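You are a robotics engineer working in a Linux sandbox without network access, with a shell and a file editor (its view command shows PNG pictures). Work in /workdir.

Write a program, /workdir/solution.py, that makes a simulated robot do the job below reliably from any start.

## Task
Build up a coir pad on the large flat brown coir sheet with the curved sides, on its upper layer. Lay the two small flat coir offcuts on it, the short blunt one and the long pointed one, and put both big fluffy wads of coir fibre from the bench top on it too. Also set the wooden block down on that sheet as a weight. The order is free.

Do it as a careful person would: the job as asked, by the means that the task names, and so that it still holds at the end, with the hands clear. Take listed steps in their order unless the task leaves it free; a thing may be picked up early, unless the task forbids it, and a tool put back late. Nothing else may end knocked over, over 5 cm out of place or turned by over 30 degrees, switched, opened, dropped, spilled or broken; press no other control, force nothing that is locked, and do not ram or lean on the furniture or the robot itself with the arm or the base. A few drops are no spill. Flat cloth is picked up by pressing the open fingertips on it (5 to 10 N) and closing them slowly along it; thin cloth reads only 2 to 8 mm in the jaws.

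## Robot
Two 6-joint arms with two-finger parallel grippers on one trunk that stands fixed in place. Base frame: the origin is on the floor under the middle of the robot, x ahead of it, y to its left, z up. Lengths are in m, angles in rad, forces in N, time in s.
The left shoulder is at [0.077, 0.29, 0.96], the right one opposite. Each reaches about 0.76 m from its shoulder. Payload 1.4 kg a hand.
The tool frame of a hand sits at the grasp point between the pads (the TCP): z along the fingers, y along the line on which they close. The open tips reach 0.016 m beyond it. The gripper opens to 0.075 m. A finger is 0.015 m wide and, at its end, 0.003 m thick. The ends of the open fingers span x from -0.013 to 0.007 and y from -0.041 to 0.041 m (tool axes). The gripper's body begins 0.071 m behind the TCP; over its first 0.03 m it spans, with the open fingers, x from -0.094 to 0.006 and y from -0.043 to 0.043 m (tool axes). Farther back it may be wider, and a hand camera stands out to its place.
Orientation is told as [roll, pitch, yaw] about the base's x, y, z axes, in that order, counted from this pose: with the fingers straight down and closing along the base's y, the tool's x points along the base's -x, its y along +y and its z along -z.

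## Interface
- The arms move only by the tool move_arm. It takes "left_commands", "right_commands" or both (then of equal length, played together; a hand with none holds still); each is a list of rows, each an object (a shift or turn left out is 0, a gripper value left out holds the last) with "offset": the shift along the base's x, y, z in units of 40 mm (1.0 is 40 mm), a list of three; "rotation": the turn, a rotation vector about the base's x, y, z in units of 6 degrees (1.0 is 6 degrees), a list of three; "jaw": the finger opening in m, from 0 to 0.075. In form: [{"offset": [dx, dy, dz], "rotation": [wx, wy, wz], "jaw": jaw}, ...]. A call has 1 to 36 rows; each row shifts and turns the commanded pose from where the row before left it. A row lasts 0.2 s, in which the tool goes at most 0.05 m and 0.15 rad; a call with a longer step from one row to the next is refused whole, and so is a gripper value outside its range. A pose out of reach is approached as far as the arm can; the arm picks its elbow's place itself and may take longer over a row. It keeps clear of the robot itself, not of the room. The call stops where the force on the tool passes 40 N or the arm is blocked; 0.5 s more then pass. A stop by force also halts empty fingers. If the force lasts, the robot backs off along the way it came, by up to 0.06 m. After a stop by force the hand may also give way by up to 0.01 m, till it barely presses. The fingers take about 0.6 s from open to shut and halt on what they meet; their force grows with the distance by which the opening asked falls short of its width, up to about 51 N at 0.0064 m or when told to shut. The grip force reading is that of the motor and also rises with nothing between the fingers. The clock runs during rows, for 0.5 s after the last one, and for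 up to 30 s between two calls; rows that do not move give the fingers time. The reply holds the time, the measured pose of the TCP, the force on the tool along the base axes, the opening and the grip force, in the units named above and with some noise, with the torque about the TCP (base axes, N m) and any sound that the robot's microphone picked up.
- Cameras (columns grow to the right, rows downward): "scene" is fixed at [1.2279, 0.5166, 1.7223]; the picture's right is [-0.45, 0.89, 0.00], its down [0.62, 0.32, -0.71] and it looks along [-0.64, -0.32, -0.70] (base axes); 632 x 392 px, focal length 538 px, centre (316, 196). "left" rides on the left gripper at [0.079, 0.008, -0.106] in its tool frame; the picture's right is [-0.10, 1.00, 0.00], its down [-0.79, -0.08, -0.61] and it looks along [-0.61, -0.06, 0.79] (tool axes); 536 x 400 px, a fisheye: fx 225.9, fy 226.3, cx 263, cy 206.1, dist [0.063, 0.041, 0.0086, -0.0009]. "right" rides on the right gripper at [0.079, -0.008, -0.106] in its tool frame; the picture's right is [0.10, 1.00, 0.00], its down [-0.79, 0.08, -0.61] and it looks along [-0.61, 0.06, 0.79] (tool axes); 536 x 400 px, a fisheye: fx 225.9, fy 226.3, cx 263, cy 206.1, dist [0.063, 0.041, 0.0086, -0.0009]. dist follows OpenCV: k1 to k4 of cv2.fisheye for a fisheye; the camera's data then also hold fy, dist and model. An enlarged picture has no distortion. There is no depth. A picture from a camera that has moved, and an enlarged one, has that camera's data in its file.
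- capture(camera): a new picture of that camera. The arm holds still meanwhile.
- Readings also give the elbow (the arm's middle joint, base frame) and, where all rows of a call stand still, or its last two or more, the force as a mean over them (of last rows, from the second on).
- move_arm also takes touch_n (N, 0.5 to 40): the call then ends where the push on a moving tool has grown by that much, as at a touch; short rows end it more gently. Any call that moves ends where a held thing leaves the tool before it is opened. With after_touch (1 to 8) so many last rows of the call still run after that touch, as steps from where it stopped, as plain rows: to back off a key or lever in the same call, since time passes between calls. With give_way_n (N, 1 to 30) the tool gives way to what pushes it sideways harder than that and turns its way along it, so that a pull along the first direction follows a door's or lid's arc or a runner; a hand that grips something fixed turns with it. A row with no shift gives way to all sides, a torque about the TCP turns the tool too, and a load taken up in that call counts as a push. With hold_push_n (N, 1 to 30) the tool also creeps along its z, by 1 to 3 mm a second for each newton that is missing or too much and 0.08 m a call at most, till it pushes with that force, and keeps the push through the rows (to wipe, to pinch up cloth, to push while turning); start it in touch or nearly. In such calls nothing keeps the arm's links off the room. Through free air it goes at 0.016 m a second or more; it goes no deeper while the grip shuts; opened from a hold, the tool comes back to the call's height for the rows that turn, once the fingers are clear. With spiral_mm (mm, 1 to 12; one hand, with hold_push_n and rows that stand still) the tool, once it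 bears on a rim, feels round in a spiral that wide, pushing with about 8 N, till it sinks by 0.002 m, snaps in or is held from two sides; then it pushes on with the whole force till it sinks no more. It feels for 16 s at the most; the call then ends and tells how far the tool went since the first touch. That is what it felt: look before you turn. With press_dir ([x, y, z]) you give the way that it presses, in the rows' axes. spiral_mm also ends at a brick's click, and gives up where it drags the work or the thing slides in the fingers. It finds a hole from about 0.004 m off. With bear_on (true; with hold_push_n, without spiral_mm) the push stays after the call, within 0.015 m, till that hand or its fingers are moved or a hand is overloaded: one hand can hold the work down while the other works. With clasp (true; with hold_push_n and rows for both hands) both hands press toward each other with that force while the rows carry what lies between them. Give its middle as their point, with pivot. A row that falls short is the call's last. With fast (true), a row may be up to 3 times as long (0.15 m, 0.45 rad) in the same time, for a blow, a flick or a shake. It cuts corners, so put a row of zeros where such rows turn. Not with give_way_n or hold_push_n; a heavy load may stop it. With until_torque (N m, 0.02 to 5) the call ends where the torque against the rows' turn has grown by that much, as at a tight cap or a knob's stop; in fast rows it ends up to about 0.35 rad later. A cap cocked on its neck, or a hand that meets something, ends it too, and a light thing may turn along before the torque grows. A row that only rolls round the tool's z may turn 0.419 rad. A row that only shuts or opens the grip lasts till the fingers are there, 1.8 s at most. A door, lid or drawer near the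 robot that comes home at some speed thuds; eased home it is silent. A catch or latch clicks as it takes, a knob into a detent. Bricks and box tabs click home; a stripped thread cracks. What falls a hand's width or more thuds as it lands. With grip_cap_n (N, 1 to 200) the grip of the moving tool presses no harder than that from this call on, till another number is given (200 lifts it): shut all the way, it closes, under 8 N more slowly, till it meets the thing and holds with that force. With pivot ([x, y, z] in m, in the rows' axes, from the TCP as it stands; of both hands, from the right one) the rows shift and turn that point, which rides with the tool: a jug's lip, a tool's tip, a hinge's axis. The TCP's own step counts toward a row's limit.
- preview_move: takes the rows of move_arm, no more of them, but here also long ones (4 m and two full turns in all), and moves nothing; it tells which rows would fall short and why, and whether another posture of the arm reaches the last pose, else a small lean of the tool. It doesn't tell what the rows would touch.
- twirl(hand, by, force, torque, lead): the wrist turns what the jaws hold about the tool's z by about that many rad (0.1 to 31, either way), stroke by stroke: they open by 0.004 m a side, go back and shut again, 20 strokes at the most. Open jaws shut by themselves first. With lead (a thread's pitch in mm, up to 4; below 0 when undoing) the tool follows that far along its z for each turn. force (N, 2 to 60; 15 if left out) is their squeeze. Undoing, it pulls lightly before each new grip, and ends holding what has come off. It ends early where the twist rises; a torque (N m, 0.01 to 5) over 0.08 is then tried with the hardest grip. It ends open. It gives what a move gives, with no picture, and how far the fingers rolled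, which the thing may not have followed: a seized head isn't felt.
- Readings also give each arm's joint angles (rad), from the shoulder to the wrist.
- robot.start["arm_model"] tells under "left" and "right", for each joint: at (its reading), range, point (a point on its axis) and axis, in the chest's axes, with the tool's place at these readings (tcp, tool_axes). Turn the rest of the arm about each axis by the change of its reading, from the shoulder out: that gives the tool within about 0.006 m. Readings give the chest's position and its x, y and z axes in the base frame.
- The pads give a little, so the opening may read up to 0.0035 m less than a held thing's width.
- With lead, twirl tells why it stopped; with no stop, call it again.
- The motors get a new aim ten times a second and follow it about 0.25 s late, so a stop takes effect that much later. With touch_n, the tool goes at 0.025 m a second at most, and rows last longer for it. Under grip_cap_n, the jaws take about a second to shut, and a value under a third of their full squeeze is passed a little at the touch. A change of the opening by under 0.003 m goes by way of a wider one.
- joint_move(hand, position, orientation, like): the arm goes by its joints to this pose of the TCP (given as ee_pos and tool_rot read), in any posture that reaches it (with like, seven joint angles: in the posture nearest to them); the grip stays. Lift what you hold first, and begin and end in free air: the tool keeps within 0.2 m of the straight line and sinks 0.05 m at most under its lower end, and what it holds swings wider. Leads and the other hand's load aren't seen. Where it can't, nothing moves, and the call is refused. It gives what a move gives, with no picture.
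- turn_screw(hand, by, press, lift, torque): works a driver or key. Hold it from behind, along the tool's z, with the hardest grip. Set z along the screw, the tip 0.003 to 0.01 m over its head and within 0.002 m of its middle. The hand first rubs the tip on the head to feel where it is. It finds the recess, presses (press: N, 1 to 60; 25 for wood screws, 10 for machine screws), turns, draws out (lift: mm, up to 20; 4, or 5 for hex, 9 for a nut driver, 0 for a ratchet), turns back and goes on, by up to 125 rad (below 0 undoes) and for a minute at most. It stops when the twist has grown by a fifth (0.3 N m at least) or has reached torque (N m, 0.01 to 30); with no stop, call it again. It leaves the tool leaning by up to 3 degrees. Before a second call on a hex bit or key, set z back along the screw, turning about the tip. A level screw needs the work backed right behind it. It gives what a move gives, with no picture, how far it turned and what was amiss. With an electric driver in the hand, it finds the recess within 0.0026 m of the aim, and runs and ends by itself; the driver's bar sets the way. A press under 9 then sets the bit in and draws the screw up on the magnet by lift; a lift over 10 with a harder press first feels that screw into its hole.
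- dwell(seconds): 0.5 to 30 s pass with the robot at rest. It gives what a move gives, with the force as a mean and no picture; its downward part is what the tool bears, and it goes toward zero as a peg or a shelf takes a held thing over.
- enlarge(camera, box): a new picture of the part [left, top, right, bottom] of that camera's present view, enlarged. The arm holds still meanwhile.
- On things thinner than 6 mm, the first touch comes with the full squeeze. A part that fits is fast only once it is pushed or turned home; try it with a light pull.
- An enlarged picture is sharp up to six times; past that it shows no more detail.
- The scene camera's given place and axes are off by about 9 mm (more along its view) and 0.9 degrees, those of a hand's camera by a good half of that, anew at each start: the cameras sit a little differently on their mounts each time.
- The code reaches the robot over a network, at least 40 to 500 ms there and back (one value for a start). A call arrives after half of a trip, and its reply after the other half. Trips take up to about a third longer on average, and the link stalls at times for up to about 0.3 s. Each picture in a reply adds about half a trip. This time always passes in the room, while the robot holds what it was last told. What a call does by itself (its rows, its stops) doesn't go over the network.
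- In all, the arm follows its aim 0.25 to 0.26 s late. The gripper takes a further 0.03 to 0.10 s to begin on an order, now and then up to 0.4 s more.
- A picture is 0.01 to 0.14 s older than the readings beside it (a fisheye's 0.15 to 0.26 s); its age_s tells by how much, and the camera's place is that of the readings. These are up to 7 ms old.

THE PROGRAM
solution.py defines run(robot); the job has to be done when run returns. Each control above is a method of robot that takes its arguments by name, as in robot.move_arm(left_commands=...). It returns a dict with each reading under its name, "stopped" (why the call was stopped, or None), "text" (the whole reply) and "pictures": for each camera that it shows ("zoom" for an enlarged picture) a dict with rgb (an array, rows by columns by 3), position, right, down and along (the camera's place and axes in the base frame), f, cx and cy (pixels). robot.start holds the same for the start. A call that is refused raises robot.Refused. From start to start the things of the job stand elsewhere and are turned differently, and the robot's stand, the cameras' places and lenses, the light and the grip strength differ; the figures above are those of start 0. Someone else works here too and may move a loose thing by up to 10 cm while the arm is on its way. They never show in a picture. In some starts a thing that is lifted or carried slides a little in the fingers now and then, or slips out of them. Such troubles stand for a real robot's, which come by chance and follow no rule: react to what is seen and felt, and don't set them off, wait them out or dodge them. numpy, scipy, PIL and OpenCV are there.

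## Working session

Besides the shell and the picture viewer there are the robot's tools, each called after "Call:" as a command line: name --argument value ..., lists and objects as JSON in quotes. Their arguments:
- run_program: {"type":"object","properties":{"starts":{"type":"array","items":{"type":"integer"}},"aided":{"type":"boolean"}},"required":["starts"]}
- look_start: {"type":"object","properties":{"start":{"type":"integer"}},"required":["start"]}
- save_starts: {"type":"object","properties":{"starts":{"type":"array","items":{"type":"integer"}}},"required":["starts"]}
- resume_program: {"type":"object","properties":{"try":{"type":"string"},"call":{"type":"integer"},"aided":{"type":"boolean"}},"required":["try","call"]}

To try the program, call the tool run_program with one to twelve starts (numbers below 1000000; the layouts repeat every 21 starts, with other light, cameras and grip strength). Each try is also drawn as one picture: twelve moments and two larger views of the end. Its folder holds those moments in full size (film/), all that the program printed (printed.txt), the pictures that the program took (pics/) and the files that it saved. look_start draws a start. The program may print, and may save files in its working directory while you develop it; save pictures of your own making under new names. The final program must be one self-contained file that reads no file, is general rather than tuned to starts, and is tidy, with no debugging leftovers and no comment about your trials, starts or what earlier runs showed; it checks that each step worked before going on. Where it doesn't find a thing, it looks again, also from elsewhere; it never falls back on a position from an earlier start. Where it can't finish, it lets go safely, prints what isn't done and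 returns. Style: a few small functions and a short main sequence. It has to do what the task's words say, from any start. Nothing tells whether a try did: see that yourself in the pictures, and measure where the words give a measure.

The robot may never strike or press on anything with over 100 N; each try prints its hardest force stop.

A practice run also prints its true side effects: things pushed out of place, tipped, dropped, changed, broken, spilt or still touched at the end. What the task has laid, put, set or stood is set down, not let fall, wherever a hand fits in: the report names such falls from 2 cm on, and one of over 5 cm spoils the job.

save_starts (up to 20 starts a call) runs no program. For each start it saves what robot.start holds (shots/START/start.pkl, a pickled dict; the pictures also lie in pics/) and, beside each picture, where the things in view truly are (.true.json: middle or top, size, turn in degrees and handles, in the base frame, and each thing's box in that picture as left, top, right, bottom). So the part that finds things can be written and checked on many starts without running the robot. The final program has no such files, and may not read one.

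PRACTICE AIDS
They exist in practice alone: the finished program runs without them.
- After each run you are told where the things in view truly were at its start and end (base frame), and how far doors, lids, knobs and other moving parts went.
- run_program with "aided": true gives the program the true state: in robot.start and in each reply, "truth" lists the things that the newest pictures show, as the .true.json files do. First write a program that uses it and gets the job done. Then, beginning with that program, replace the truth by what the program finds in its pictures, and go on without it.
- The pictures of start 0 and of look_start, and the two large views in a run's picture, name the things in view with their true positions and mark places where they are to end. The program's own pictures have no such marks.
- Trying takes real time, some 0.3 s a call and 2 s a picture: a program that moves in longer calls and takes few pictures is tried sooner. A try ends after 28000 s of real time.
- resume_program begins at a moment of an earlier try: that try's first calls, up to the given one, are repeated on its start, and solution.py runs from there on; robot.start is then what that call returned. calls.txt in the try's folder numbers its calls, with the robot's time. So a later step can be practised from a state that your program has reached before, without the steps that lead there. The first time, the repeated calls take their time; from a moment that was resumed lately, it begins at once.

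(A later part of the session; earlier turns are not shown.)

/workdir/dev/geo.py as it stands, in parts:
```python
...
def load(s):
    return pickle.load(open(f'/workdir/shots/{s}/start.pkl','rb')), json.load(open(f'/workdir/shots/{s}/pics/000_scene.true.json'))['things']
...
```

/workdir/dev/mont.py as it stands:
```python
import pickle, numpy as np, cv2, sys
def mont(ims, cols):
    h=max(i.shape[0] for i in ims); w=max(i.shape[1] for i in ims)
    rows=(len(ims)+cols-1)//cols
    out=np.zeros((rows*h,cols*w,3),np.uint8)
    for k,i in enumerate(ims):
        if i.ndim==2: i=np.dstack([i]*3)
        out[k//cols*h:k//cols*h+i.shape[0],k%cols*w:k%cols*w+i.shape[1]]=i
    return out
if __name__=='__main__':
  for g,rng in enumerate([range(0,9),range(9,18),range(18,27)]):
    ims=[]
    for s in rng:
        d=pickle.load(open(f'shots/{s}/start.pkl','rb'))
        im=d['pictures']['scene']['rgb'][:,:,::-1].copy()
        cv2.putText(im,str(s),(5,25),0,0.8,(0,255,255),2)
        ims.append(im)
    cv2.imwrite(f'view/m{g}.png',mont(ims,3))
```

Call:
run_program --starts '[31,36,52]' --aided true

```text
start 31: the program ran to its end; ended at 529 s after 253 calls; force stops 5, the hardest at 40 N; side effects: none; picture: runs/013_start31/film.png
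truly, at the start (base frame, m): narrow coir offcut middle [0.38, -0.35, 0.751], its own corners [[0.338, -0.346, 0.751], [0.35, -0.377, 0.751], [0.418, -0.353, 0.751], [0.414, -0.326, 0.751]], 100% lying open; pale coir ply middle [0.415, -0.129, 0.752], its own corners [[0.246, -0.065, 0.752], [0.249, -0.164, 0.752], [0.582, -0.226, 0.752], [0.587, -0.043, 0.752]], 100% lying open; pointed coir offcut middle [0.267, -0.282, 0.751], its own corners [[0.189, -0.284, 0.751], [0.189, -0.29, 0.751], [0.347, -0.283, 0.751], [0.342, -0.254, 0.751]], 100% lying open; coir wad middle [0.383, 0.063, 0.77]; coir wad middle [0.551, 0.082, 0.763]; wooden pressing block middle [0.599, 0.202, 0.77], turned -108.0 degrees; long coir sheet middle [0.425, -0.129, 0.751], its own corners [[0.226, -0.064, 0.751], [0.228, -0.164, 0.751], [0.622, -0.226, 0.751], [0.629, -0.046, 0.751]], 100% lying open
truly, at the end (base frame, m): narrow coir offcut middle [0.38, -0.35, 0.751], its own corners [[0.338, -0.346, 0.751], [0.35, -0.377, 0.751], [0.418, -0.353, 0.751], [0.414, -0.326, 0.751]], 100% lying open; pale coir ply middle [0.415, -0.129, 0.752], its own corners [[0.246, -0.065, 0.752], [0.249, -0.164, 0.752], [0.582, -0.226, 0.752], [0.587, -0.043, 0.752]], 100% lying open; pointed coir offcut middle [0.267, -0.282, 0.751], its own corners [[0.189, -0.284, 0.751], [0.189, -0.29, 0.751], [0.347, -0.283, 0.751], [0.342, -0.254, 0.751]], 100% lying open; coir wad middle [0.438, 0.221, 0.77]; coir wad middle [0.446, 0.02, 0.764]; wooden pressing block middle [0.599, 0.202, 0.77], turned -108.0 degrees; long coir sheet middle [0.425, -0.129, 0.751], its own corners [[0.226, -0.064, 0.751], [0.228, -0.164, 0.751], [0.622, -0.226, 0.751], [0.629, -0.046, 0.751]], 100% lying open; stapler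 arm middle [0.345, 0.498, 0.788], turned to -0.0 degrees (shut 0.0, open 5.0); plywood glue board middle [0.52, 0.485, 0.754], turned -90.0 degrees; black stapler middle [0.345, 0.5, 0.77], turned -82.0 degrees
truly, parts that move: stapler arm turns from 0 (shut) to 5 (open) degrees: -0 at the start, -0 to -0 on the way, -0 at the end

start 36: the program ran to its end; ended at 26 s after 15 calls; force stops 0; side effects: fibre wad is still touched; picture: runs/013_start36/film.png
truly, at the start (base frame, m): narrow coir offcut middle [0.38, -0.3, 0.751], its own corners [[0.338, -0.296, 0.751], [0.35, -0.327, 0.751], [0.418, -0.303, 0.751], [0.414, -0.276, 0.751]], 100% lying open; pale coir ply middle [0.415, -0.079, 0.752], its own corners [[0.246, -0.015, 0.752], [0.249, -0.114, 0.752], [0.582, -0.176, 0.752], [0.587, 0.007, 0.752]], 100% lying open; pointed coir offcut middle [0.267, -0.232, 0.751], its own corners [[0.189, -0.234, 0.751], [0.189, -0.24, 0.751], [0.347, -0.233, 0.751], [0.342, -0.204, 0.751]], 100% lying open; coir wad middle [0.383, 0.113, 0.77]; coir wad middle [0.551, 0.132, 0.763]; wooden pressing block middle [0.591, 0.273, 0.77], turned 85.0 degrees; long coir sheet middle [0.425, -0.079, 0.751], its own corners [[0.226, -0.014, 0.751], [0.228, -0.114, 0.751], [0.622, -0.176, 0.751], [0.629, 0.004, 0.751]], 100% lying open; sponge middle [0.728, -0.195, 0.766]; stapler arm middle [0.345, 0.548, 0.788], turned to -0.0 degrees (shut 0.0, open 5.0)
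truly, at the end (base frame, m): narrow coir offcut middle [0.38, -0.3, 0.751], its own corners [[0.338, -0.296, 0.751], [0.35, -0.327, 0.751], [0.418, -0.303, 0.751], [0.414, -0.276, 0.751]], 100% lying open; pale coir ply middle [0.415, -0.079, 0.752], its own corners [[0.246, -0.015, 0.752], [0.249, -0.114, 0.752], [0.582, -0.176, 0.752], [0.587, 0.007, 0.752]], 100% lying open; pointed coir offcut middle [0.267, -0.232, 0.751], its own corners [[0.189, -0.234, 0.751], [0.189, -0.24, 0.751], [0.347, -0.233, 0.751], [0.342, -0.204, 0.751]], 100% lying open; coir wad middle [0.396, 0.28, 0.816]; coir wad middle [0.551, 0.132, 0.763]; wooden pressing block middle [0.591, 0.273, 0.77], turned 85.0 degrees; stapler arm middle [0.345, 0.548, 0.788], turned to -0.0 degrees (shut 0.0, open 5.0); black stapler middle [0.345, 0.55, 0.77], turned -82.0 degrees; plywood glue board middle [0.52, 0.535, 0.754], turned -90.0 degrees; wooden stirring stick middle [0.51, 0.635, 0.753], turned 2.0 degrees; long coir sheet middle [0.425, -0.079, 0.751], its own corners [[0.226, -0.014, 0.751], [0.228, -0.114, 0.751], [0.622, -0.176, 0.751], [0.629, 0.004, 0.751]], 100% lying open; latex dish middle [0.7, 0.515, 0.775], turned -90.0 degrees
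truly, parts that move: stapler arm turns from 0 (shut) to 5 (open) degrees: -0 at the start, -0 to -0 on the way, -0 at the end

start 52: the program ran to its end; ended at 460 s after 259 calls; force stops 2, the hardest at 40 N; side effects: none; picture: runs/013_start52/film.png
truly, at the start (base frame, m): narrow coir offcut middle [0.38, -0.35, 0.751], its own corners [[0.338, -0.346, 0.751], [0.35, -0.377, 0.751], [0.418, -0.353, 0.751], [0.414, -0.326, 0.751]], 100% lying open; pale coir ply middle [0.415, -0.129, 0.752], its own corners [[0.246, -0.065, 0.752], [0.249, -0.164, 0.752], [0.582, -0.226, 0.752], [0.587, -0.043, 0.752]], 100% lying open; pointed coir offcut middle [0.267, -0.282, 0.751], its own corners [[0.189, -0.284, 0.751], [0.189, -0.29, 0.751], [0.347, -0.283, 0.751], [0.342, -0.254, 0.751]], 100% lying open; coir wad middle [0.383, 0.063, 0.77]; coir wad middle [0.551, 0.082, 0.763]; wooden pressing block middle [0.599, 0.202, 0.77], turned -108.0 degrees; long coir sheet middle [0.425, -0.129, 0.751], its own corners [[0.226, -0.064, 0.751], [0.228, -0.164, 0.751], [0.622, -0.226, 0.751], [0.629, -0.046, 0.751]], 100% lying open; stapler arm middle [0.345, 0.498, 0.788], turned to -0.0 degrees (shut 0.0, open 5.0); black stapler middle [0.345, 0.5, 0.77], turned -82.0 degrees
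truly, at the end (base frame, m): narrow coir offcut middle [0.38, -0.35, 0.751], its own corners [[0.338, -0.346, 0.751], [0.35, -0.377, 0.751], [0.418, -0.353, 0.751], [0.414, -0.326, 0.751]], 100% lying open; pale coir ply middle [0.415, -0.129, 0.752], its own corners [[0.246, -0.065, 0.752], [0.249, -0.164, 0.752], [0.582, -0.226, 0.752], [0.587, -0.043, 0.752]], 100% lying open; pointed coir offcut middle [0.267, -0.282, 0.751], its own corners [[0.189, -0.284, 0.751], [0.189, -0.29, 0.751], [0.347, -0.283, 0.751], [0.342, -0.254, 0.751]], 100% lying open; coir wad middle [0.362, 0.236, 0.77]; coir wad middle [0.474, 0.016, 0.764]; wooden pressing block middle [0.599, 0.202, 0.77], turned -108.0 degrees; long coir sheet middle [0.425, -0.129, 0.751], its own corners [[0.226, -0.064, 0.751], [0.228, -0.164, 0.751], [0.622, -0.226, 0.751], [0.629, -0.046, 0.751]], 100% lying open; stapler arm middle [0.345, 0.498, 0.788], turned to -0.0 degrees (shut 0.0, open 5.0); plywood glue board middle [0.52, 0.485, 0.754], turned -90.0 degrees; black stapler middle [0.345, 0.5, 0.77], turned -82.0 degrees
truly, parts that move: stapler arm turns from 0 (shut) to 5 (open) degrees: -0 at the start, -0 to -0 on the way, -0 at the end
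```

```bash
cd /workdir; cat runs/013*/res.txt | sort -s -k1,2
```

```text
0 B- o-0.032 w-3 p20 r12 0.075 0.01 at 15,-2,27 (0.0117, 10.5) 0.0109 7.7 held -26,-2,-36 |0.04 -21,-5,23 -8,-2,31 after -36,-2,20
0 B- o-0.032 w83 p35 r15 0.075 18 at 4,3,31 (0.0083, 21.8) 0.0083 22.4 held -24,4,-24 |0.04 -23,3,22 -12,2,27 after -26,3,20
0 B- o-0.032 w-18 p20 r22 0.075 18 at 9,-1,32 (0.0099, 14.2) 0.0042 19.8 held -15,7,-37 |0.03 -7,3,20 26,7,19 after 25,8,20
0 B- o-0.032 w-13 p20 r12 0.075 0.01 at 16,-3,27 (0.0113, 11.0) 0.0109 7.5 held -24,-7,-33 |0.04 -21,-10,22 -8,-6,31 after -33,-13,20
0 B- o-0.032 w-1 p35 r15 0.075 18 at 13,-1,26 (0.0094, 15.6) 0.0094 14.7 held -22,0,-28 |0.04 -23,-4,22 -18,-3,28 after -33,0,20
0 B- o-0.032 w-35 p20 r22 0.075 18 at 12,-28,45 (0.0097, 17.4) 0.0059 21.4 held -33,18,-35 |0.03 -30,16,16 -18,19,25 after -51,23,20
0 C+ o0.045 w-0 p20 r-12 0.075 0.01 at 4,-5,28 (0.0117, 14.7) 0.0114 13.6 held -5,15,-27 |0.04 -3,16,24 0,2,20 after -2,2,20
0 C+ o0.045 w-16 p35 r-15 0.075 18 at 6,-3,28 (0.0117, 14.7) 0.0114 14.0 held -4,16,-29 |0.04 3,14,24 2,4,20 after -3,4,20
0 C+ o0.045 w2 p20 r-22 0.075 18 at 4,-1,30 (0.0107, 17.5) 0.0107 17.8 held -4,15,-14 |0.03 -1,15,27 1,-3,19 after 0,-2,20
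0 C+ o0.045 w-0 p20 r-12 0.075 0.01 at 9,-7,29 (0.0109, 17.6) 0.0112 15.1 held -5,16,-34 |0.04 -1,17,21 0,16,21 after -17,17,66
0 C+ o0.045 w-0 p20 r-12 0.075 0.01 at 9,-8,28 (0.0117, 15.0) 0.0117 13.5 held -7,17,-31 |0.04 -4,15,23 -4,5,20 after -7,4,20
0 C+ o0.045 w-6 p35 r-15 0.075 18 at 6,-2,29 (0.0117, 14.9) 0.0105 17.8 held -1,14,-28 |0.04 5,14,23 3,7,20 after 1,7,20
0 C+ o0.045 w-13 p20 r-22 0.075 18 at 2,-2,30 (0.0113, 16.7) 0.0113 15.5 held -2,15,-20 |0.03 2,15,25 2,-4,19 after 2,-2,20
0 C- o-0.04 w-7 p20 r12 0.075 0.01 at 5,3,27 (0.0122, 16.2) 0.0109 8.5 held 3,-8,-32 |0.04 6,-8,20 7,8,19 after 0,13,20
0 C- o-0.04 w15 p35 r15 0.075 18 at 10,-1,29 (0.0099, 17.8) 0.0 45.1 held -92,-16,-92 |0.04 -79,-12,20 -79,-12,20 after -79,-12,20
0 C- o-0.04 w3 p20 r22 0.075 18 at 1,1,34 (0.0091, 20.2) 0.0026 13.6 held 9,-10,-46 |0.03 15,-7,22 12,36,20 after 12,34,20
0 C- o-0.04 w9 p20 r12 0.075 0.01 at 2,2,27 (0.0121, 12.8) 0.0109 7.1 held -2,-6,-33 |0.04 3,-9,22 3,7,19 after -4,12,20
0 C- o-0.04 w14 p35 r15 0.075 18 at 7,0,30 (0.0101, 17.9) 0.0031 8.3 held -13,-7,-58 |0.04 -5,9,20 -7,44,20 after -9,47,20
0 C- o-0.04 w5 p20 r22 0.075 18 at 2,1,33 (0.0113, 13.8) 0.002 14.7 held 2,-3,-57 |0.03 11,9,19 18,50,20 after 18,50,20
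1 B+ o0.028 w10 p20 r-12 0.075 0.01 at 4,-4,26 (0.0112, 5.8) 0.0101 5.2 held 2,21,-27 |0.04 2,20,18 -10,-2,13 after -11,-2,13
1 B+ o0.028 w2 p35 r-15 0.075 18 at 4,-2,30 (0.0042, 19.4) 0.0039 17.9 held 4,27,-33 |0.04 7,21,18 -5,-1,13 after -7,-1,13
1 B+ o0.028 w4 p20 r-22 0.075 18 at 0,0,31 (0.0047, 21.6) 0.0044 20.9 held 3,19,-28 |0.03 6,15,15 -2,1,13 after -2,1,13
1 B+ o0.028 w10 p20 r-12 0.075 0.01 at 6,-3,26 (0.0133, 5.9) 0.0097 5.3 held -2,24,-25 |0.04 -3,21,19 -6,7,13 after -6,7,13
1 B+ o0.028 w12 p35 r-15 0.075 18 at 3,-2,30 (0.0039, 23.7) 0.0035 22.6 held 0,24,-32 |0.04 3,21,18 -7,4,13 after -8,5,13
1 B+ o0.028 w7 p20 r-22 0.075 18 at 0,0,31 (0.0047, 21.9) 0.0047 21.1 held 2,19,-26 |0.03 5,15,16 -1,3,13 after -1,4,13
1 B- o-0.028 w0 p20 r12 0.075 0.01 at 5,-1,28 (0.0117, 15.4) 0.0099 3.9 held -10,3,-42 |0.04 -3,15,16 5,35,13 after 5,35,13
1 B- o-0.028 w-22 p35 r15 0.075 18 at 3,-2,32 (0.0099, 16.3) 0.0096 16.0 held -4,-11,-29 |0.04 1,-10,18 2,1,17 after -3,5,13
1 B- o-0.028 w-21 p20 r22 0.075 18 at 1,1,36 (0.0091, 19.3) 0.0088 19.2 held -4,-9,-27 |0.03 2,-8,14 8,10,13 after 8,10,13
1 B- o-0.028 w0 p20 r12 0.075 0.01 at 5,0,28 (0.0117, 14.6) 0.0101 4.0 held -6,3,-41 |0.04 -4,9,15 5,29,13 after 4,29,13
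1 B- o-0.028 w-4 p35 r15 0.075 18 at 6,-1,29 (0.007, 24.9) 0.007 23.5 held -11,-7,-21 |0.04 -8,-7,24 -7,-5,21 after -9,-10,13
1 B- o-0.028 w-6 p20 r22 0.075 18 at 0,-1,35 (0.0105, 16.9) 0.0101 14.1 held -6,-8,-26 |0.03 -2,-3,15 4,3,13 after 4,2,13
1 C- o0.06 w-3 p0 r-12 0.075 0.01 at 7,-6,25 (0.0117, 13.2) 0.0094 0.0 held -70,-10,-93 |0.04 -64,-8,13 -78,-1,15 after -82,0,13
1 C- o0.06 w7 p15 r-15 0.075 18 at 5,-1,29 (0.0083, 15.6) 0.0 45.4 held -68,-54,-89 |0.04 -66,-49,14 -66,-49,14 after -66,-49,14
1 C- o0.06 w9 p0 r-22 0.075 18 at 2,-2,32 (0.0107, 15.2) 0.001 23.8 held -20,12,-11 |0.03 -35,5,45 -54,-6,55 after -35,-42,14
1 C- o0.06 w-7 p0 r-12 0.075 0.01 at 8,-4,25 (0.0113, 7.9) 0.0113 6.1 held -30,12,-45 |0.04 -17,6,19 -6,1,16 after -17,7,41
1 C- o0.06 w1 p15 r-15 0.075 18 at 3,-3,29 (0.009, 14.9) 0.0062 28.6 held -20,2,-25 |0.04 -17,5,21 0,-1,13 after -1,-1,13
1 C- o0.06 w9 p0 r-22 0.075 18 at 2,-1,31 (0.0062, 23.7) 0.0027 19.6 held -27,-21,-58 |0.03 -11,-31,16 -7,-46,14 after -7,-46,14
```

```bash
cd /workdir; for s in 31 52; do grep -n -B1 "stopped" runs/013_start$s/log.txt | grep -v "held thing" | sed 's/M \[[^]]*\]//' | cut -c1-210 | head -14; done; python3 - <<'E'
import cv2,glob,sys
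sys.path.insert(0,'dev')
from mont import mont
fs=sorted(glob.glob('runs/013_start36/film/*'))
print(fs[-4:])
ims=[cv2.imread(f) for f in fs]
cv2.imwrite('view/t.png',mont([ims[i] for i in (4,6,9,11)],2))
E
```

```text
21-go t 44.3 [0.5417 0.0526 0.8577] e [ 1.2 -3.4 -2.3] [-1.2  0.1 -0.1] F [-6.3, 4.0, -2.3]  g 0.0109 10.0 
--
48-shut t 97.0 [0.4977 0.1116 0.773 ] e [ 10.6 -17.  -37. ] [-4.3 -1.8 -1.6] F [-4.0, 0.5, 9.4]  g 0.0112 5.8 
--
51-go t 101.6 [0.4947 0.0887 0.8727] e [ 3.2  0.7 12.7] [-1.  -1.3  0.8] F [-9.6, 2.7, -0.3]  g 0.0101 5.2 
--
78-go t 157.2 [0.4257 0.0829 0.8672] e [ 0.3 -1.6  7.2] [-0.3 -1.  -0.6] F [-5.8, 3.4, -0.2]  g 0.0094 0.0 
--
103-press t 206.2 [0.3731 0.0438 0.7817] e [  2.6  -2.2 -28.3] [-0.4 -0.9  0.2] F [-3.9, 2.8, 12.7]  g 0.0749 0.1 
104:close t 207.9 [0.3765 0.0439 0.7813] e [  6.   -2.1 -28.7] [-0.3 -1.9  0.7] F [-0.9, -0.5, 1.9]  g 0.0515 1.5 stopped in row 2 (left hand): the force on the tool passed its limit a
--
120-shut t 239.4 [0.4274 0.1783 0.7786] e [ 14.7   5.6 -31.4] [ 3.3 -3.9  0.6] F [-2.4, 0.7, 9.9]  g 0.0099 17.8 
--
132-press t 262.1 [0.4838 0.0974 0.7797] e [  3.5  -2.2 -30.3] [-0.9 -1.1 -0.2] F [-5.2, 1.9, 10.6]  g 0.0749 0.1 
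22-go t 43.3 [0.4723 0.0354 0.8657] e [ 1.8 -0.6  5.7] [-0.1 -0.2 -0.2] F [3.6, -2.1, -0.3]  g 0.0101 4.0 
--
46-press t 90.2 [0.4924 0.1196 0.7765] e [  6.4  -3.  -33.5] [-0.7 -0.9  0. ] F [-2.1, 0.3, 9.5]  g 0.0745 0.3 
--
133-press t 237.1 [0.4718 0.0826 0.7805] e [  3.1  -1.9 -29.5] [-0.8 -0.3  0.2] F [-4.7, 1.5, 11.0]  g 0.0749 0.1 
134:close t 238.3 [0.4759 0.0767 0.7812] e [  7.2  -7.8 -28.8] [-2.4 -1.4 -0.6] F [-0.4, 0.0, 1.2]  g 0.053 0.3 stopped in row 3 (left hand): the force on the tool passed its limit a
--
249-press t 443.7 [0.4173 0.0797 0.7814] e [  1.6  -1.1 -28.6] [-0.2 -0.5 -0. ] F [-2.8, 2.5, 11.8]  g 0.0749 0.1 
250:close t 444.9 [0.4238 0.0772 0.7807] e [  8.1  -3.6 -29.3] [-0.9 -2.   0.1] F [0.3, 0.4, 0.5]  g 0.053 0.9 stopped in row 2 (left hand): the force on the tool passed its limit a
['runs/013_start36/film/08_26s.png', 'runs/013_start36/film/09_26s.png', 'runs/013_start36/film/10_26s.png', 'runs/013_start36/film/11_26s.png']
```

View /workdir/view/t.png

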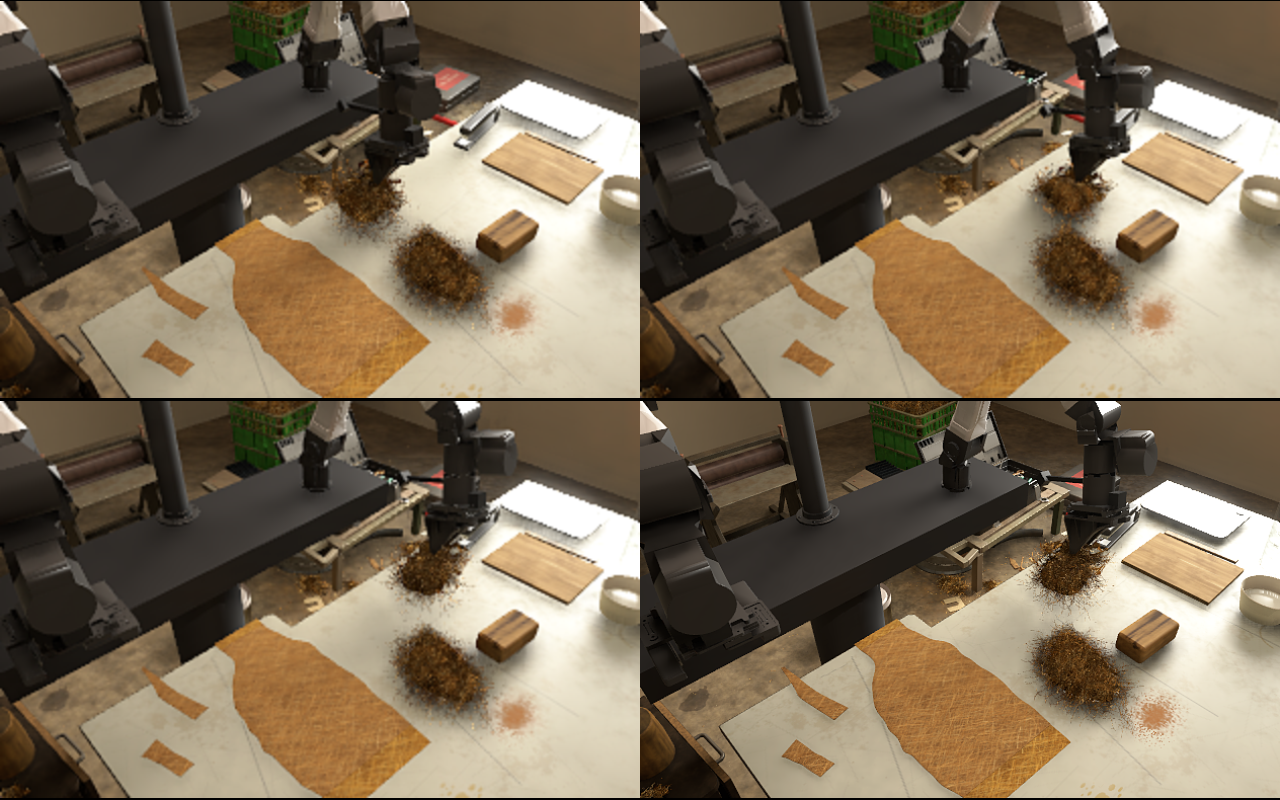

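```bash
cd /workdir; ls; ls dev runs | head -80; cat dev/base.py
```

```text
dev
pics
runs
shots
solution.py
start0
view
dev:
base.py
geo.py
mont.py
pm.py
sfm.py

runs:
003_start17
004_start0
005_start0
006_start0
006_start11
006_start2
007_start0
008_start0
009_start6
010_start18
011_start14
011_start2
012_start10
012_start11
012_start15
013_start31
013_start36
013_start52
import numpy as np, time, pickle
from scipy.spatial.transform import Rotation as Rot
np.set_printoptions(precision=4,suppress=True,linewidth=200)
class A:
    def __init__(s,robot):
        s.r=robot; s.last={}; s.note(robot.start); s.log=[]
        s.cp={h:s.pos(h) for h in('left','right')}; s.cr={h:s.rot(h) for h in('left','right')}
        s.out=open('log.txt','w')
    def p(s,*a): print(*a,file=s.out,flush=True)
    def note(s,r):
        s.last={**s.last,**r}
        if r.get('truth'):
            t=r['truth']; s.things=t['things'] if isinstance(t,dict) else t
    def pos(s,h): return np.array(s.last[h+'_ee_pos'])
    def rot(s,h): return Rot.from_euler('xyz',s.last[h+'_tool_rot'])
    def show(s,h,tag):
        r=s.last
        s.p(tag,'t',r['time_s'],s.pos(h),'e',np.round((s.pos(h)-s.cp[h])*1000,1),np.round(np.degrees((s.rot(h)*s.cr[h].inv()).as_rotvec()),1),'F',r[h+'_wrist_force'],'M',r[h+'_moment'],'g',r[h+'_finger_gap'],r[h+'_grasp_force'],(r['stopped'] or '')[:70])
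    def rows(s,h,rows,tag='rows',**k):
        s.note(s.r.move_arm(**{h+'_commands':rows},**k))
        for w in rows:
            s.cp[h]=s.cp[h]+np.array(w.get('offset',[0,0,0]))*0.04
            s.cr[h]=Rot.from_rotvec(np.radians(6)*np.array(w.get('rotation',[0,0,0])))*s.cr[h]
        s.show(h,tag)
    def go(s,h,p,R=0,jaw=None,step=0.03,hold=0,**k):
        if not isinstance(R,Rot): R=Rot.from_euler('z',R)
        d=np.array(p)-s.cp[h]; w=(R*s.cr[h].inv()).as_rotvec()
        n=int(max(1,np.ceil(np.linalg.norm(d)/step),np.ceil(np.linalg.norm(w)/0.12)))
        row={'offset':list(d/n/0.04),'rotation':list(np.degrees(w)/n/6)}
        if jaw is not None: row['jaw']=jaw
        s.rows(h,[row]*n+[{}]*hold,'go',**k)
    def jm(s,h,p,R=0):
        if not isinstance(R,Rot): R=Rot.from_euler('z',R)
        s.note(s.r.joint_move(hand=h,position=[float(v) for v in p],orientation=[float(v) for v in R.as_euler('xyz')]))
        s.cp[h]=np.array(p,float); s.cr[h]=R; s.show(h,'jm')
    def by(s,h,d,n,**k):
        s.rows(h,[{'offset':list(np.array(d)/n/0.04)}]*n,'by%s'%list(d),**k)
    def cap(s,c):
        s.note(s.r.capture(camera=c)); s.log.append({k:v for k,v in s.last.items()}); return s.last['pictures'][c]
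    def save(s): pickle.dump(s.log,open('caps.pkl','wb'))
    def thing(s,n): return [o for o in s.things if n in o['name']]
    def to(s,h,p,R,jaw=None,tol=0.004,step=0.03):
        for i in range(3):
            s.cp[h]=s.pos(h); s.cr[h]=s.rot(h)
            s.go(h,p,R,jaw=jaw,step=step)
            if np.linalg.norm(s.pos(h)-p)<tol: break
FLIP=np.diag([-1.,1,-1])
def ik(h,p,R):
    T=R.as_matrix()@FLIP; x,z=T[:,0],T[:,2]
    W=np.array(p)-0.0442*x-0.1664*z-[0.06,0.3 if h=='left' else -0.3,0.96]
    az=np.arctan2(W[1],W[0]); u=np.array([np.cos(az),np.sin(az),0]); n=np.array([-u[1],u[0],0])
    phi=np.arctan2(z@u,-z[2])
    r=W@u-0.02-0.074*np.sin(phi); v=W[2]+0.074*np.cos(phi); d=np.hypot(r,v)
    if d>0.5162: return None
    e=np.arctan2(v,r)
    up=e+np.arccos((0.264**2+d*d-0.2523**2)/(2*0.264*d)); fo=e-np.arccos((0.2523**2+d*d-0.264**2)/(2*0.2523*d))
    q1=np.pi/2-up; q3=1.8111-fo-q1; q4=np.pi-phi-q1-q3
    a5=u*np.cos(phi)+np.array([0,0,np.sin(phi)])
    q6=np.arctan2(np.cross(a5,-x)@-z,a5@-x)
    return np.array([az,q1,q3,q4,np.arcsin(z@n),q6,d])
def ok(h,p,R):
    q=ik(h,p,R); return q is not None and q[6]<0.505 and abs(q[3])<1.5 and abs(q[5])<2.0
def ori(yaw,pitch=0,roll=0): return Rot.from_euler('ZXY',[yaw,roll,-pitch],degrees=True)
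def mm(v): return ','.join('%d'%round(x*1000) for x in v)
WC=[np.array([[.014,.068],[-.021,.066],[-.036,-.047],[.039,-.045]]),np.array([[.072,-.025],[.069,.018],[-.084,.045],[-.008,-.062]])]
def wadyaw(o,i):
    q=np.array(o['corners'])[:,:2]-o['centre'][:2]; q=q[:,0]+1j*q[:,1]; w=WC[i][:,0]+1j*WC[i][:,1]
    return np.degrees(np.angle(max((np.sum(np.roll(q,k)*w.conj()) for k in range(4)),key=abs)))
```

```bash
cd /workdir; cat dev/geo.py dev/mont.py dev/pm.py dev/sfm.py; tail -n +$(( $(wc -l < dev/base.py) + 1 )) solution.py
```

```text
import pickle, numpy as np, cv2, json
from mont import mont
def project(p,P):
    d=np.asarray(P,float)-np.asarray(p['position'])
    x=d@np.asarray(p['right']);y=d@np.asarray(p['down']);z=d@np.asarray(p['along'])
    if p.get('model')=='fisheye':
        r=np.hypot(x,y)+1e-12; th=np.arctan2(r,z); k=p['dist']
        td=th*(1+k[0]*th**2+k[1]*th**4+k[2]*th**6+k[3]*th**8)
        return np.stack([p['cx']+p['f']*td*x/r,p['cy']+p['fy']*td*y/r],-1)
    return np.stack([p['cx']+p['f']*x/z,p['cy']+p['f']*y/z],-1)
def top(p,x0=0.1,x1=0.9,y0=-0.55,y1=0.65,res=0.002,z=0.751):
    xs=np.arange(x0,x1,res); ys=np.arange(y0,y1,res)
    X,Y=np.meshgrid(xs,ys,indexing='ij')
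    uv=project(p,np.stack([X,Y,np.full_like(X,z)],-1)).astype(np.float32)
    return cv2.remap(p['rgb'],uv[...,0]-.5,uv[...,1]-.5,cv2.INTER_LINEAR)
def load(s):
    return pickle.load(open(f'/workdir/shots/{s}/start.pkl','rb')), json.load(open(f'/workdir/shots/{s}/pics/000_scene.true.json'))['things']
def loadpic(path):
    p=json.load(open(path[:-4]+'.json')); p['rgb']=cv2.imread(path)[:,:,::-1].copy()
    for k in ('position','right','down','along'): p[k]=np.array(p[k])
    return p
if __name__=='__main__':
    ims=[]
    for s in range(18,30):
        d,t=load(s)
        im=top(d['pictures']['scene'])[:,:,::-1].copy()
        for o in t:
            for c in o.get('corners',[])+[o['centre']]:
                cv2.circle(im,(int((c[1]+.55)/.002),int((c[0]-.1)/.002)),2,(255,0,0),-1)
        cv2.putText(im,str(s),(5,25),0,0.8,(0,255,255),2)
        ims.append(im)
        print(s,[k for k in d['pictures']['scene']], d['pictures']['scene']['rgb'].shape)
    cv2.imwrite('view/t.png',mont(ims,3))
import pickle, numpy as np, cv2, sys
def mont(ims, cols):
    h=max(i.shape[0] for i in ims); w=max(i.shape[1] for i in ims)
    rows=(len(ims)+cols-1)//cols
    out=np.zeros((rows*h,cols*w,3),np.uint8)
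    for k,i in enumerate(ims):
        if i.ndim==2: i=np.dstack([i]*3)
        out[k//cols*h:k//cols*h+i.shape[0],k%cols*w:k%cols*w+i.shape[1]]=i
    return out
if __name__=='__main__':
  for g,rng in enumerate([range(0,9),range(9,18),range(18,27)]):
    ims=[]
    for s in rng:
        d=pickle.load(open(f'shots/{s}/start.pkl','rb'))
        im=d['pictures']['scene']['rgb'][:,:,::-1].copy()
        cv2.putText(im,str(s),(5,25),0,0.8,(0,255,255),2)
        ims.append(im)
    cv2.imwrite(f'view/m{g}.png',mont(ims,3))
import sys,glob,cv2
from mont import mont
d=sys.argv[1]; cols=int(sys.argv[2]); sc=float(sys.argv[3]) if len(sys.argv)>3 else 1
fs=sorted(glob.glob(d+'/pics/*.png'))
if len(sys.argv)>4:
    want=[]
    for w in sys.argv[4].split(','):
        if '-' in w: a,b=w.split('-'); want+=range(int(a),int(b)+1)
        else: want.append(int(w))
    fs=[f for f in fs if int(f.split('/')[-1][:3]) in want]
else: fs=[f for f in fs if '/000_' not in f]
ims=[]
for f in fs:
    im=cv2.imread(f); im=cv2.resize(im,None,fx=sc,fy=sc,interpolation=cv2.INTER_AREA if sc<1 else cv2.INTER_CUBIC)
    cv2.putText(im,f.split('/')[-1][:-4],(5,20),0,0.6,(0,255,255),2); ims.append(im)
cv2.imwrite('/workdir/view/t.png',mont(ims,cols))
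import sys,pickle,numpy as np,cv2
from scipy.spatial.transform import Rotation as Rot
from scipy.optimize import least_squares
from scipy.sparse import lil_matrix
from geo import *
np.set_printoptions(precision=2,suppress=True,linewidth=200)
RES=0.001
def analyse(L,h,verbose=True):
    L=[l for l in L if h in l['pictures']]
    sh=[o for l in L for o in l['truth'] if 'long' in o['name']][0]['centre']
    x0,x1,y0,y1=sh[0]-0.2,sh[0]+0.22,sh[1]-0.28,sh[1]+0.1
    F=[];sift=cv2.SIFT_create(contrastThreshold=0.008)
    for l in L:
        p=l['pictures'][h]; im=top(p,x0,x1,y0,y1,RES); g=cv2.cvtColor(im,cv2.COLOR_RGB2GRAY)
        f=im.astype(float); m=((f[...,0]-f[...,2])>0.4*f[...,0])&(f[...,0]>90)
        m=cv2.dilate(m.astype(np.uint8),np.ones((7,7)))
        k,d=sift.detectAndCompute(g,m)
        P=np.array([[x0+q.pt[1]*RES,y0+q.pt[0]*RES,0.751] for q in k]).reshape(-1,3)
        F.append((P,d,p,np.array(l[h+'_ee_pos'])))
    M=[];bf=cv2.BFMatcher()
    for i in range(len(F)):
        for j in range(i):
            if len(F[i][0])<10 or len(F[j][0])<10: continue
            mm=[(a.queryIdx,a.trainIdx) for a,b in bf.knnMatch(F[i][1],F[j][1],2) if a.distance<0.75*b.distance]
            if len(mm)<10: continue
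            mm=np.array(mm);A=F[i][0][mm[:,0]];B=F[j][0][mm[:,1]]
            H,inl=cv2.findHomography(A[:,:2]*1000,B[:,:2]*1000,cv2.RANSAC,1.2)
            if H is None or inl.sum()<12: continue
            idx=np.random.permutation(np.flatnonzero(inl))[:60]
            M.append((i,j,A[idx]-F[i][2]['position'],B[idx]-F[j][2]['position']))
    n=len(F)
    def hit(i,x,d):
        R=Rot.from_rotvec(x[6*i:6*i+3]); c=F[i][3]+x[6*i+3:6*i+6]+R.apply(F[i][2]['position']-F[i][3]); d=R.apply(d)
        return c[:2]+d[:,:2]*((0.752-c[2])/d[:,2:3])
    def res(x):
        r=[]
        for i,j,a,b in M:
            A=hit(i,x,a);B=hit(j,x,b); s=np.sqrt(A.var(0).sum()+B.var(0).sum())/np.sqrt(a[:,:2].var(0).sum()+b[:,:2].var(0).sum())
            r.append(((A-B)/s).ravel()/0.0005)
        return np.concatenate(r+[(x.reshape(-1,6)/[.2,.2,.2,.01,.01,.01]).ravel()])
    S=lil_matrix((len(res(np.zeros(6*n))),6*n),dtype=int);o=0
    for i,j,a,b in M:
        S[o:o+2*len(a),6*i:6*i+6]=1;S[o:o+2*len(a),6*j:6*j+6]=1;o+=2*len(a)
    for k in range(6*n): S[o+k,k]=1
    from scipy.optimize._numdiff import approx_derivative
    r=least_squares(res,np.zeros(6*n),jac=lambda x:approx_derivative(res,x,sparsity=S,method='2-point').toarray(),loss='soft_l1',x_scale=np.tile([.05]*3+[.005]*3,n),max_nfev=12)
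    x=r.x.reshape(-1,6)
    for i,l in enumerate(L):
        Rt=Rot.from_euler('xyz',l[h+'_tool_rot']).as_matrix()@np.diag([-1,1,-1])
        if verbose: print(i,sum(len(m[2]) for m in M if i in m[:2]),np.array(l[h+'_joint angles'])[[0,1,3,4,5,6]],'base',np.degrees(x[i,:3]),'tool',np.degrees(x[i,:3])@Rt,'mm',x[i,3:]*1000)
    return x
if __name__=='__main__':
    analyse(pickle.load(open(sys.argv[1]+'/caps.pkl','rb')),sys.argv[2])
def desc(o,c): return mm(np.array(o['centre'])-c)
def rz(a,v): return Rot.from_euler('z',a,degrees=True).apply(np.r_[v,0])
def wad(a,home,i,tag,off,yaw,pitch,roll,gap,end,zo):
    h='left'; push=8
    o=a.thing('wad')[i]; c=np.array(o['centre'])
    if not 0.74<c[2]<0.8: return
    c[2]=0.75; w=wadyaw(o,i); g=c+rz(yaw+w,[0,off]); d=home[i]+rz(yaw,[0,off]); roll=-roll*np.sign(off)
    R=ori(yaw+w,pitch,roll); R2=ori(yaw,pitch,roll)
    a.to(h,g+[0,0,0.11],R,tol=1,jaw=gap)
    tip=R.apply([0,0,-0.016])*[1,1,0]
    a.to(h,g-tip+[0,0,0.06],R)
    a.rows(h,[{}]*20,'press',hold_push_n=push,press_dir=[0,0,-1])
    p1=a.pos(h)+tip; F=a.last[h+'_wrist_force'][2]; t1=a.last['time_s']; c1=np.array(a.thing('wad')[i]['centre'])
    a.rows(h,[{'jaw':float(j)} for j in np.linspace(gap,0.01,7)[1:]],'close',hold_push_n=push,press_dir=[0,0,-1])
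    if end>1: a.rows(h,[{'jaw':0}]*3,'shut',grip_cap_n=end)
    else: a.rows(h,[{'jaw':end}]*3,'shut')
    g2=(a.last[h+'_finger_gap'],a.last[h+'_grasp_force'])
    a.to(h,g+[0,0,0.11],R,tol=0.02)
    a.to(h,d+[0,0,0.11],R2,tol=1)
    s=f"{i} {tag} o{off} w{w:.0f} p{pitch} r{roll:.0f} {gap} {end} at {mm(p1-g)} {g2} {a.last[h+'_finger_gap']} {a.last[h+'_grasp_force']} held {desc(a.thing('wad')[i],a.pos(h)+R2.apply([0,0,-0.016])*[1,1,0]-(d-home[i]))}"
    a.to(h,d-R2.apply([0,0,-0.016])*[1,1,0]+[0,0,zo],R2)
    s+=f" |{zo} "+desc(a.thing('wad')[i],home[i])
    a.rows(h,[{'jaw':float(j)} for j in np.linspace(0.01,0.075,9)[1:]],'open',grip_cap_n=200)
    s+=" "+desc(a.thing('wad')[i],home[i])
    a.to(h,a.pos(h)+[0,0,0.08],R2,tol=1); a.rows(h,[{}]*3); print(s,'after',desc(a.thing('wad')[i],home[i]),file=open('res.txt','a'))
    if a.thing('wad')[i]['centre'][2]>0.8: raise SystemExit
def run(robot):
    a=A(robot)
    a.jm('right',[0.3,-0.35,0.97])
    home=[np.r_[o['centre'][:2],0.75] for o in a.thing('wad')]
    home[0]+=[0.03,0.15,0]; home[1]+=[-0.07,-0.02,0]
    for pitch,roll,gap,end,zo in ((20,12,0.075,0.01,0.04),(35,15,0.075,18,0.04),(20,22,0.075,18,0.03)):
        wad(a,home,0,'C+',0.045,0,pitch,roll,gap,end,zo)
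        wad(a,home,1,'B-',-0.028,-22,pitch,roll,gap,end,zo)
        wad(a,home,0,'C-',-0.04,0,pitch,roll,gap,end,zo)
        wad(a,home,1,'B+',0.028,-22,pitch,roll,gap,end,zo)
        wad(a,home,0,'B-',-0.032,-90,pitch,roll,gap,end,zo)
        wad(a,home,1,'C-',0.06,68,pitch-20,roll,gap,end,zo)
```

View /workdir/start0/pics/000_scene.png

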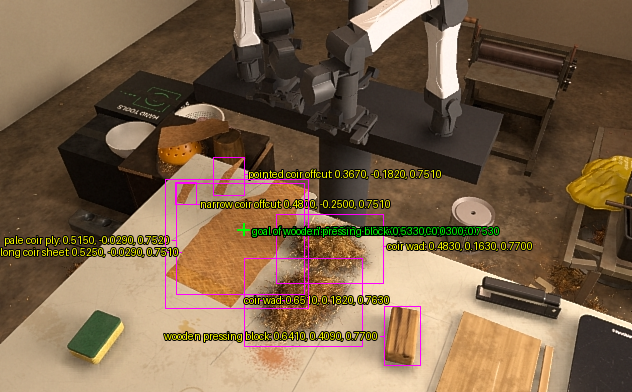

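```bash
cd /workdir; python dev/geo.py | head -2; python -c "
import json
t=json.load(open('shots/0/pics/000_scene.true.json'))
print(json.dumps(t)[:3000])"; ls runs/*/pics | awk 'BEGIN{RS=\"\"}{print $1, NF-1}'
```

```text
18 ['position', 'right', 'down', 'along', 'f', 'cx', 'cy', 'age_s', 'rgb'] (392, 632, 3)
19 ['position', 'right', 'down', 'along', 'f', 'cx', 'cy', 'age_s', 'rgb'] (392, 632, 3)
{"time_s": 0.0, "things": [{"name": "narrow coir offcut", "centre": [0.48, -0.25, 0.751], "corners": [[0.518, -0.253, 0.751], [0.514, -0.226, 0.751], [0.438, -0.246, 0.751], [0.45, -0.277, 0.751]], "top_z": 0.751, "own_corners": [[0.438, -0.246, 0.751], [0.45, -0.277, 0.751], [0.518, -0.253, 0.751], [0.514, -0.226, 0.751]], "lies_open": 1.0, "box": [175, 182, 196, 204]}, {"name": "pale coir ply", "centre": [0.515, -0.029, 0.752], "corners": [[0.682, -0.126, 0.752], [0.687, 0.057, 0.752], [0.346, 0.035, 0.752], [0.349, -0.064, 0.752]], "top_z": 0.752, "own_corners": [[0.346, 0.035, 0.752], [0.349, -0.064, 0.752], [0.682, -0.126, 0.752], [0.687, 0.057, 0.752]], "lies_open": 1.0, "box": [176, 183, 304, 294]}, {"name": "pointed coir offcut", "centre": [0.367, -0.182, 0.751], "corners": [[0.447, -0.183, 0.751], [0.442, -0.154, 0.751], [0.289, -0.184, 0.751], [0.289, -0.19, 0.751]], "top_z": 0.751, "own_corners": [[0.289, -0.184, 0.751], [0.289, -0.19, 0.751], [0.447, -0.183, 0.751], [0.442, -0.154, 0.751]], "lies_open": 1.0, "box": [213, 157, 244, 195]}, {"name": "coir wad", "centre": [0.483, 0.163, 0.77], "corners": [[0.497, 0.231, 0.767], [0.462, 0.229, 0.764], [0.447, 0.116, 0.765], [0.522, 0.118, 0.765]], "top_z": 0.799, "box": [276, 214, 383, 283]}, {"name": "coir wad", "centre": [0.651, 0.182, 0.763], "corners": [[0.723, 0.157, 0.753], [0.72, 0.2, 0.76], [0.567, 0.227, 0.76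], [0.643, 0.12, 0.76]], "top_z": 0.782, "box": [244, 258, 362, 346]}, {"name": "wooden pressing block", "centre": [0.641, 0.409, 0.77], "size": [0.11, 0.058, 0.04], "yaw": -167.0, "tilt": 0, "foot_top_z": [0.75, 0.79], "box": [384, 306, 420, 365]}, {"name": "long coir sheet", "centre": [0.525, -0.029, 0.751], "corners": [[0.722, -0.126, 0.751], [0.729, 0.054, 0.751], [0.326, 0.036, 0.751], [0.328, -0.064, 0.751]], "top_z": 0.751, "own_corners": [[0.326, 0.036, 0.751], [0.328, -0.064, 0.751], [0.722, -0.126, 0.751], [0.729, 0.054, 0.751]], "lies_open": 1.0, "box": [165, 179, 308, 308]}]}awk: cmd. line:1: BEGIN{RS=\"\"}{print $1, NF-1}
awk: cmd. line:1:          ^ backslash not last character on line
```

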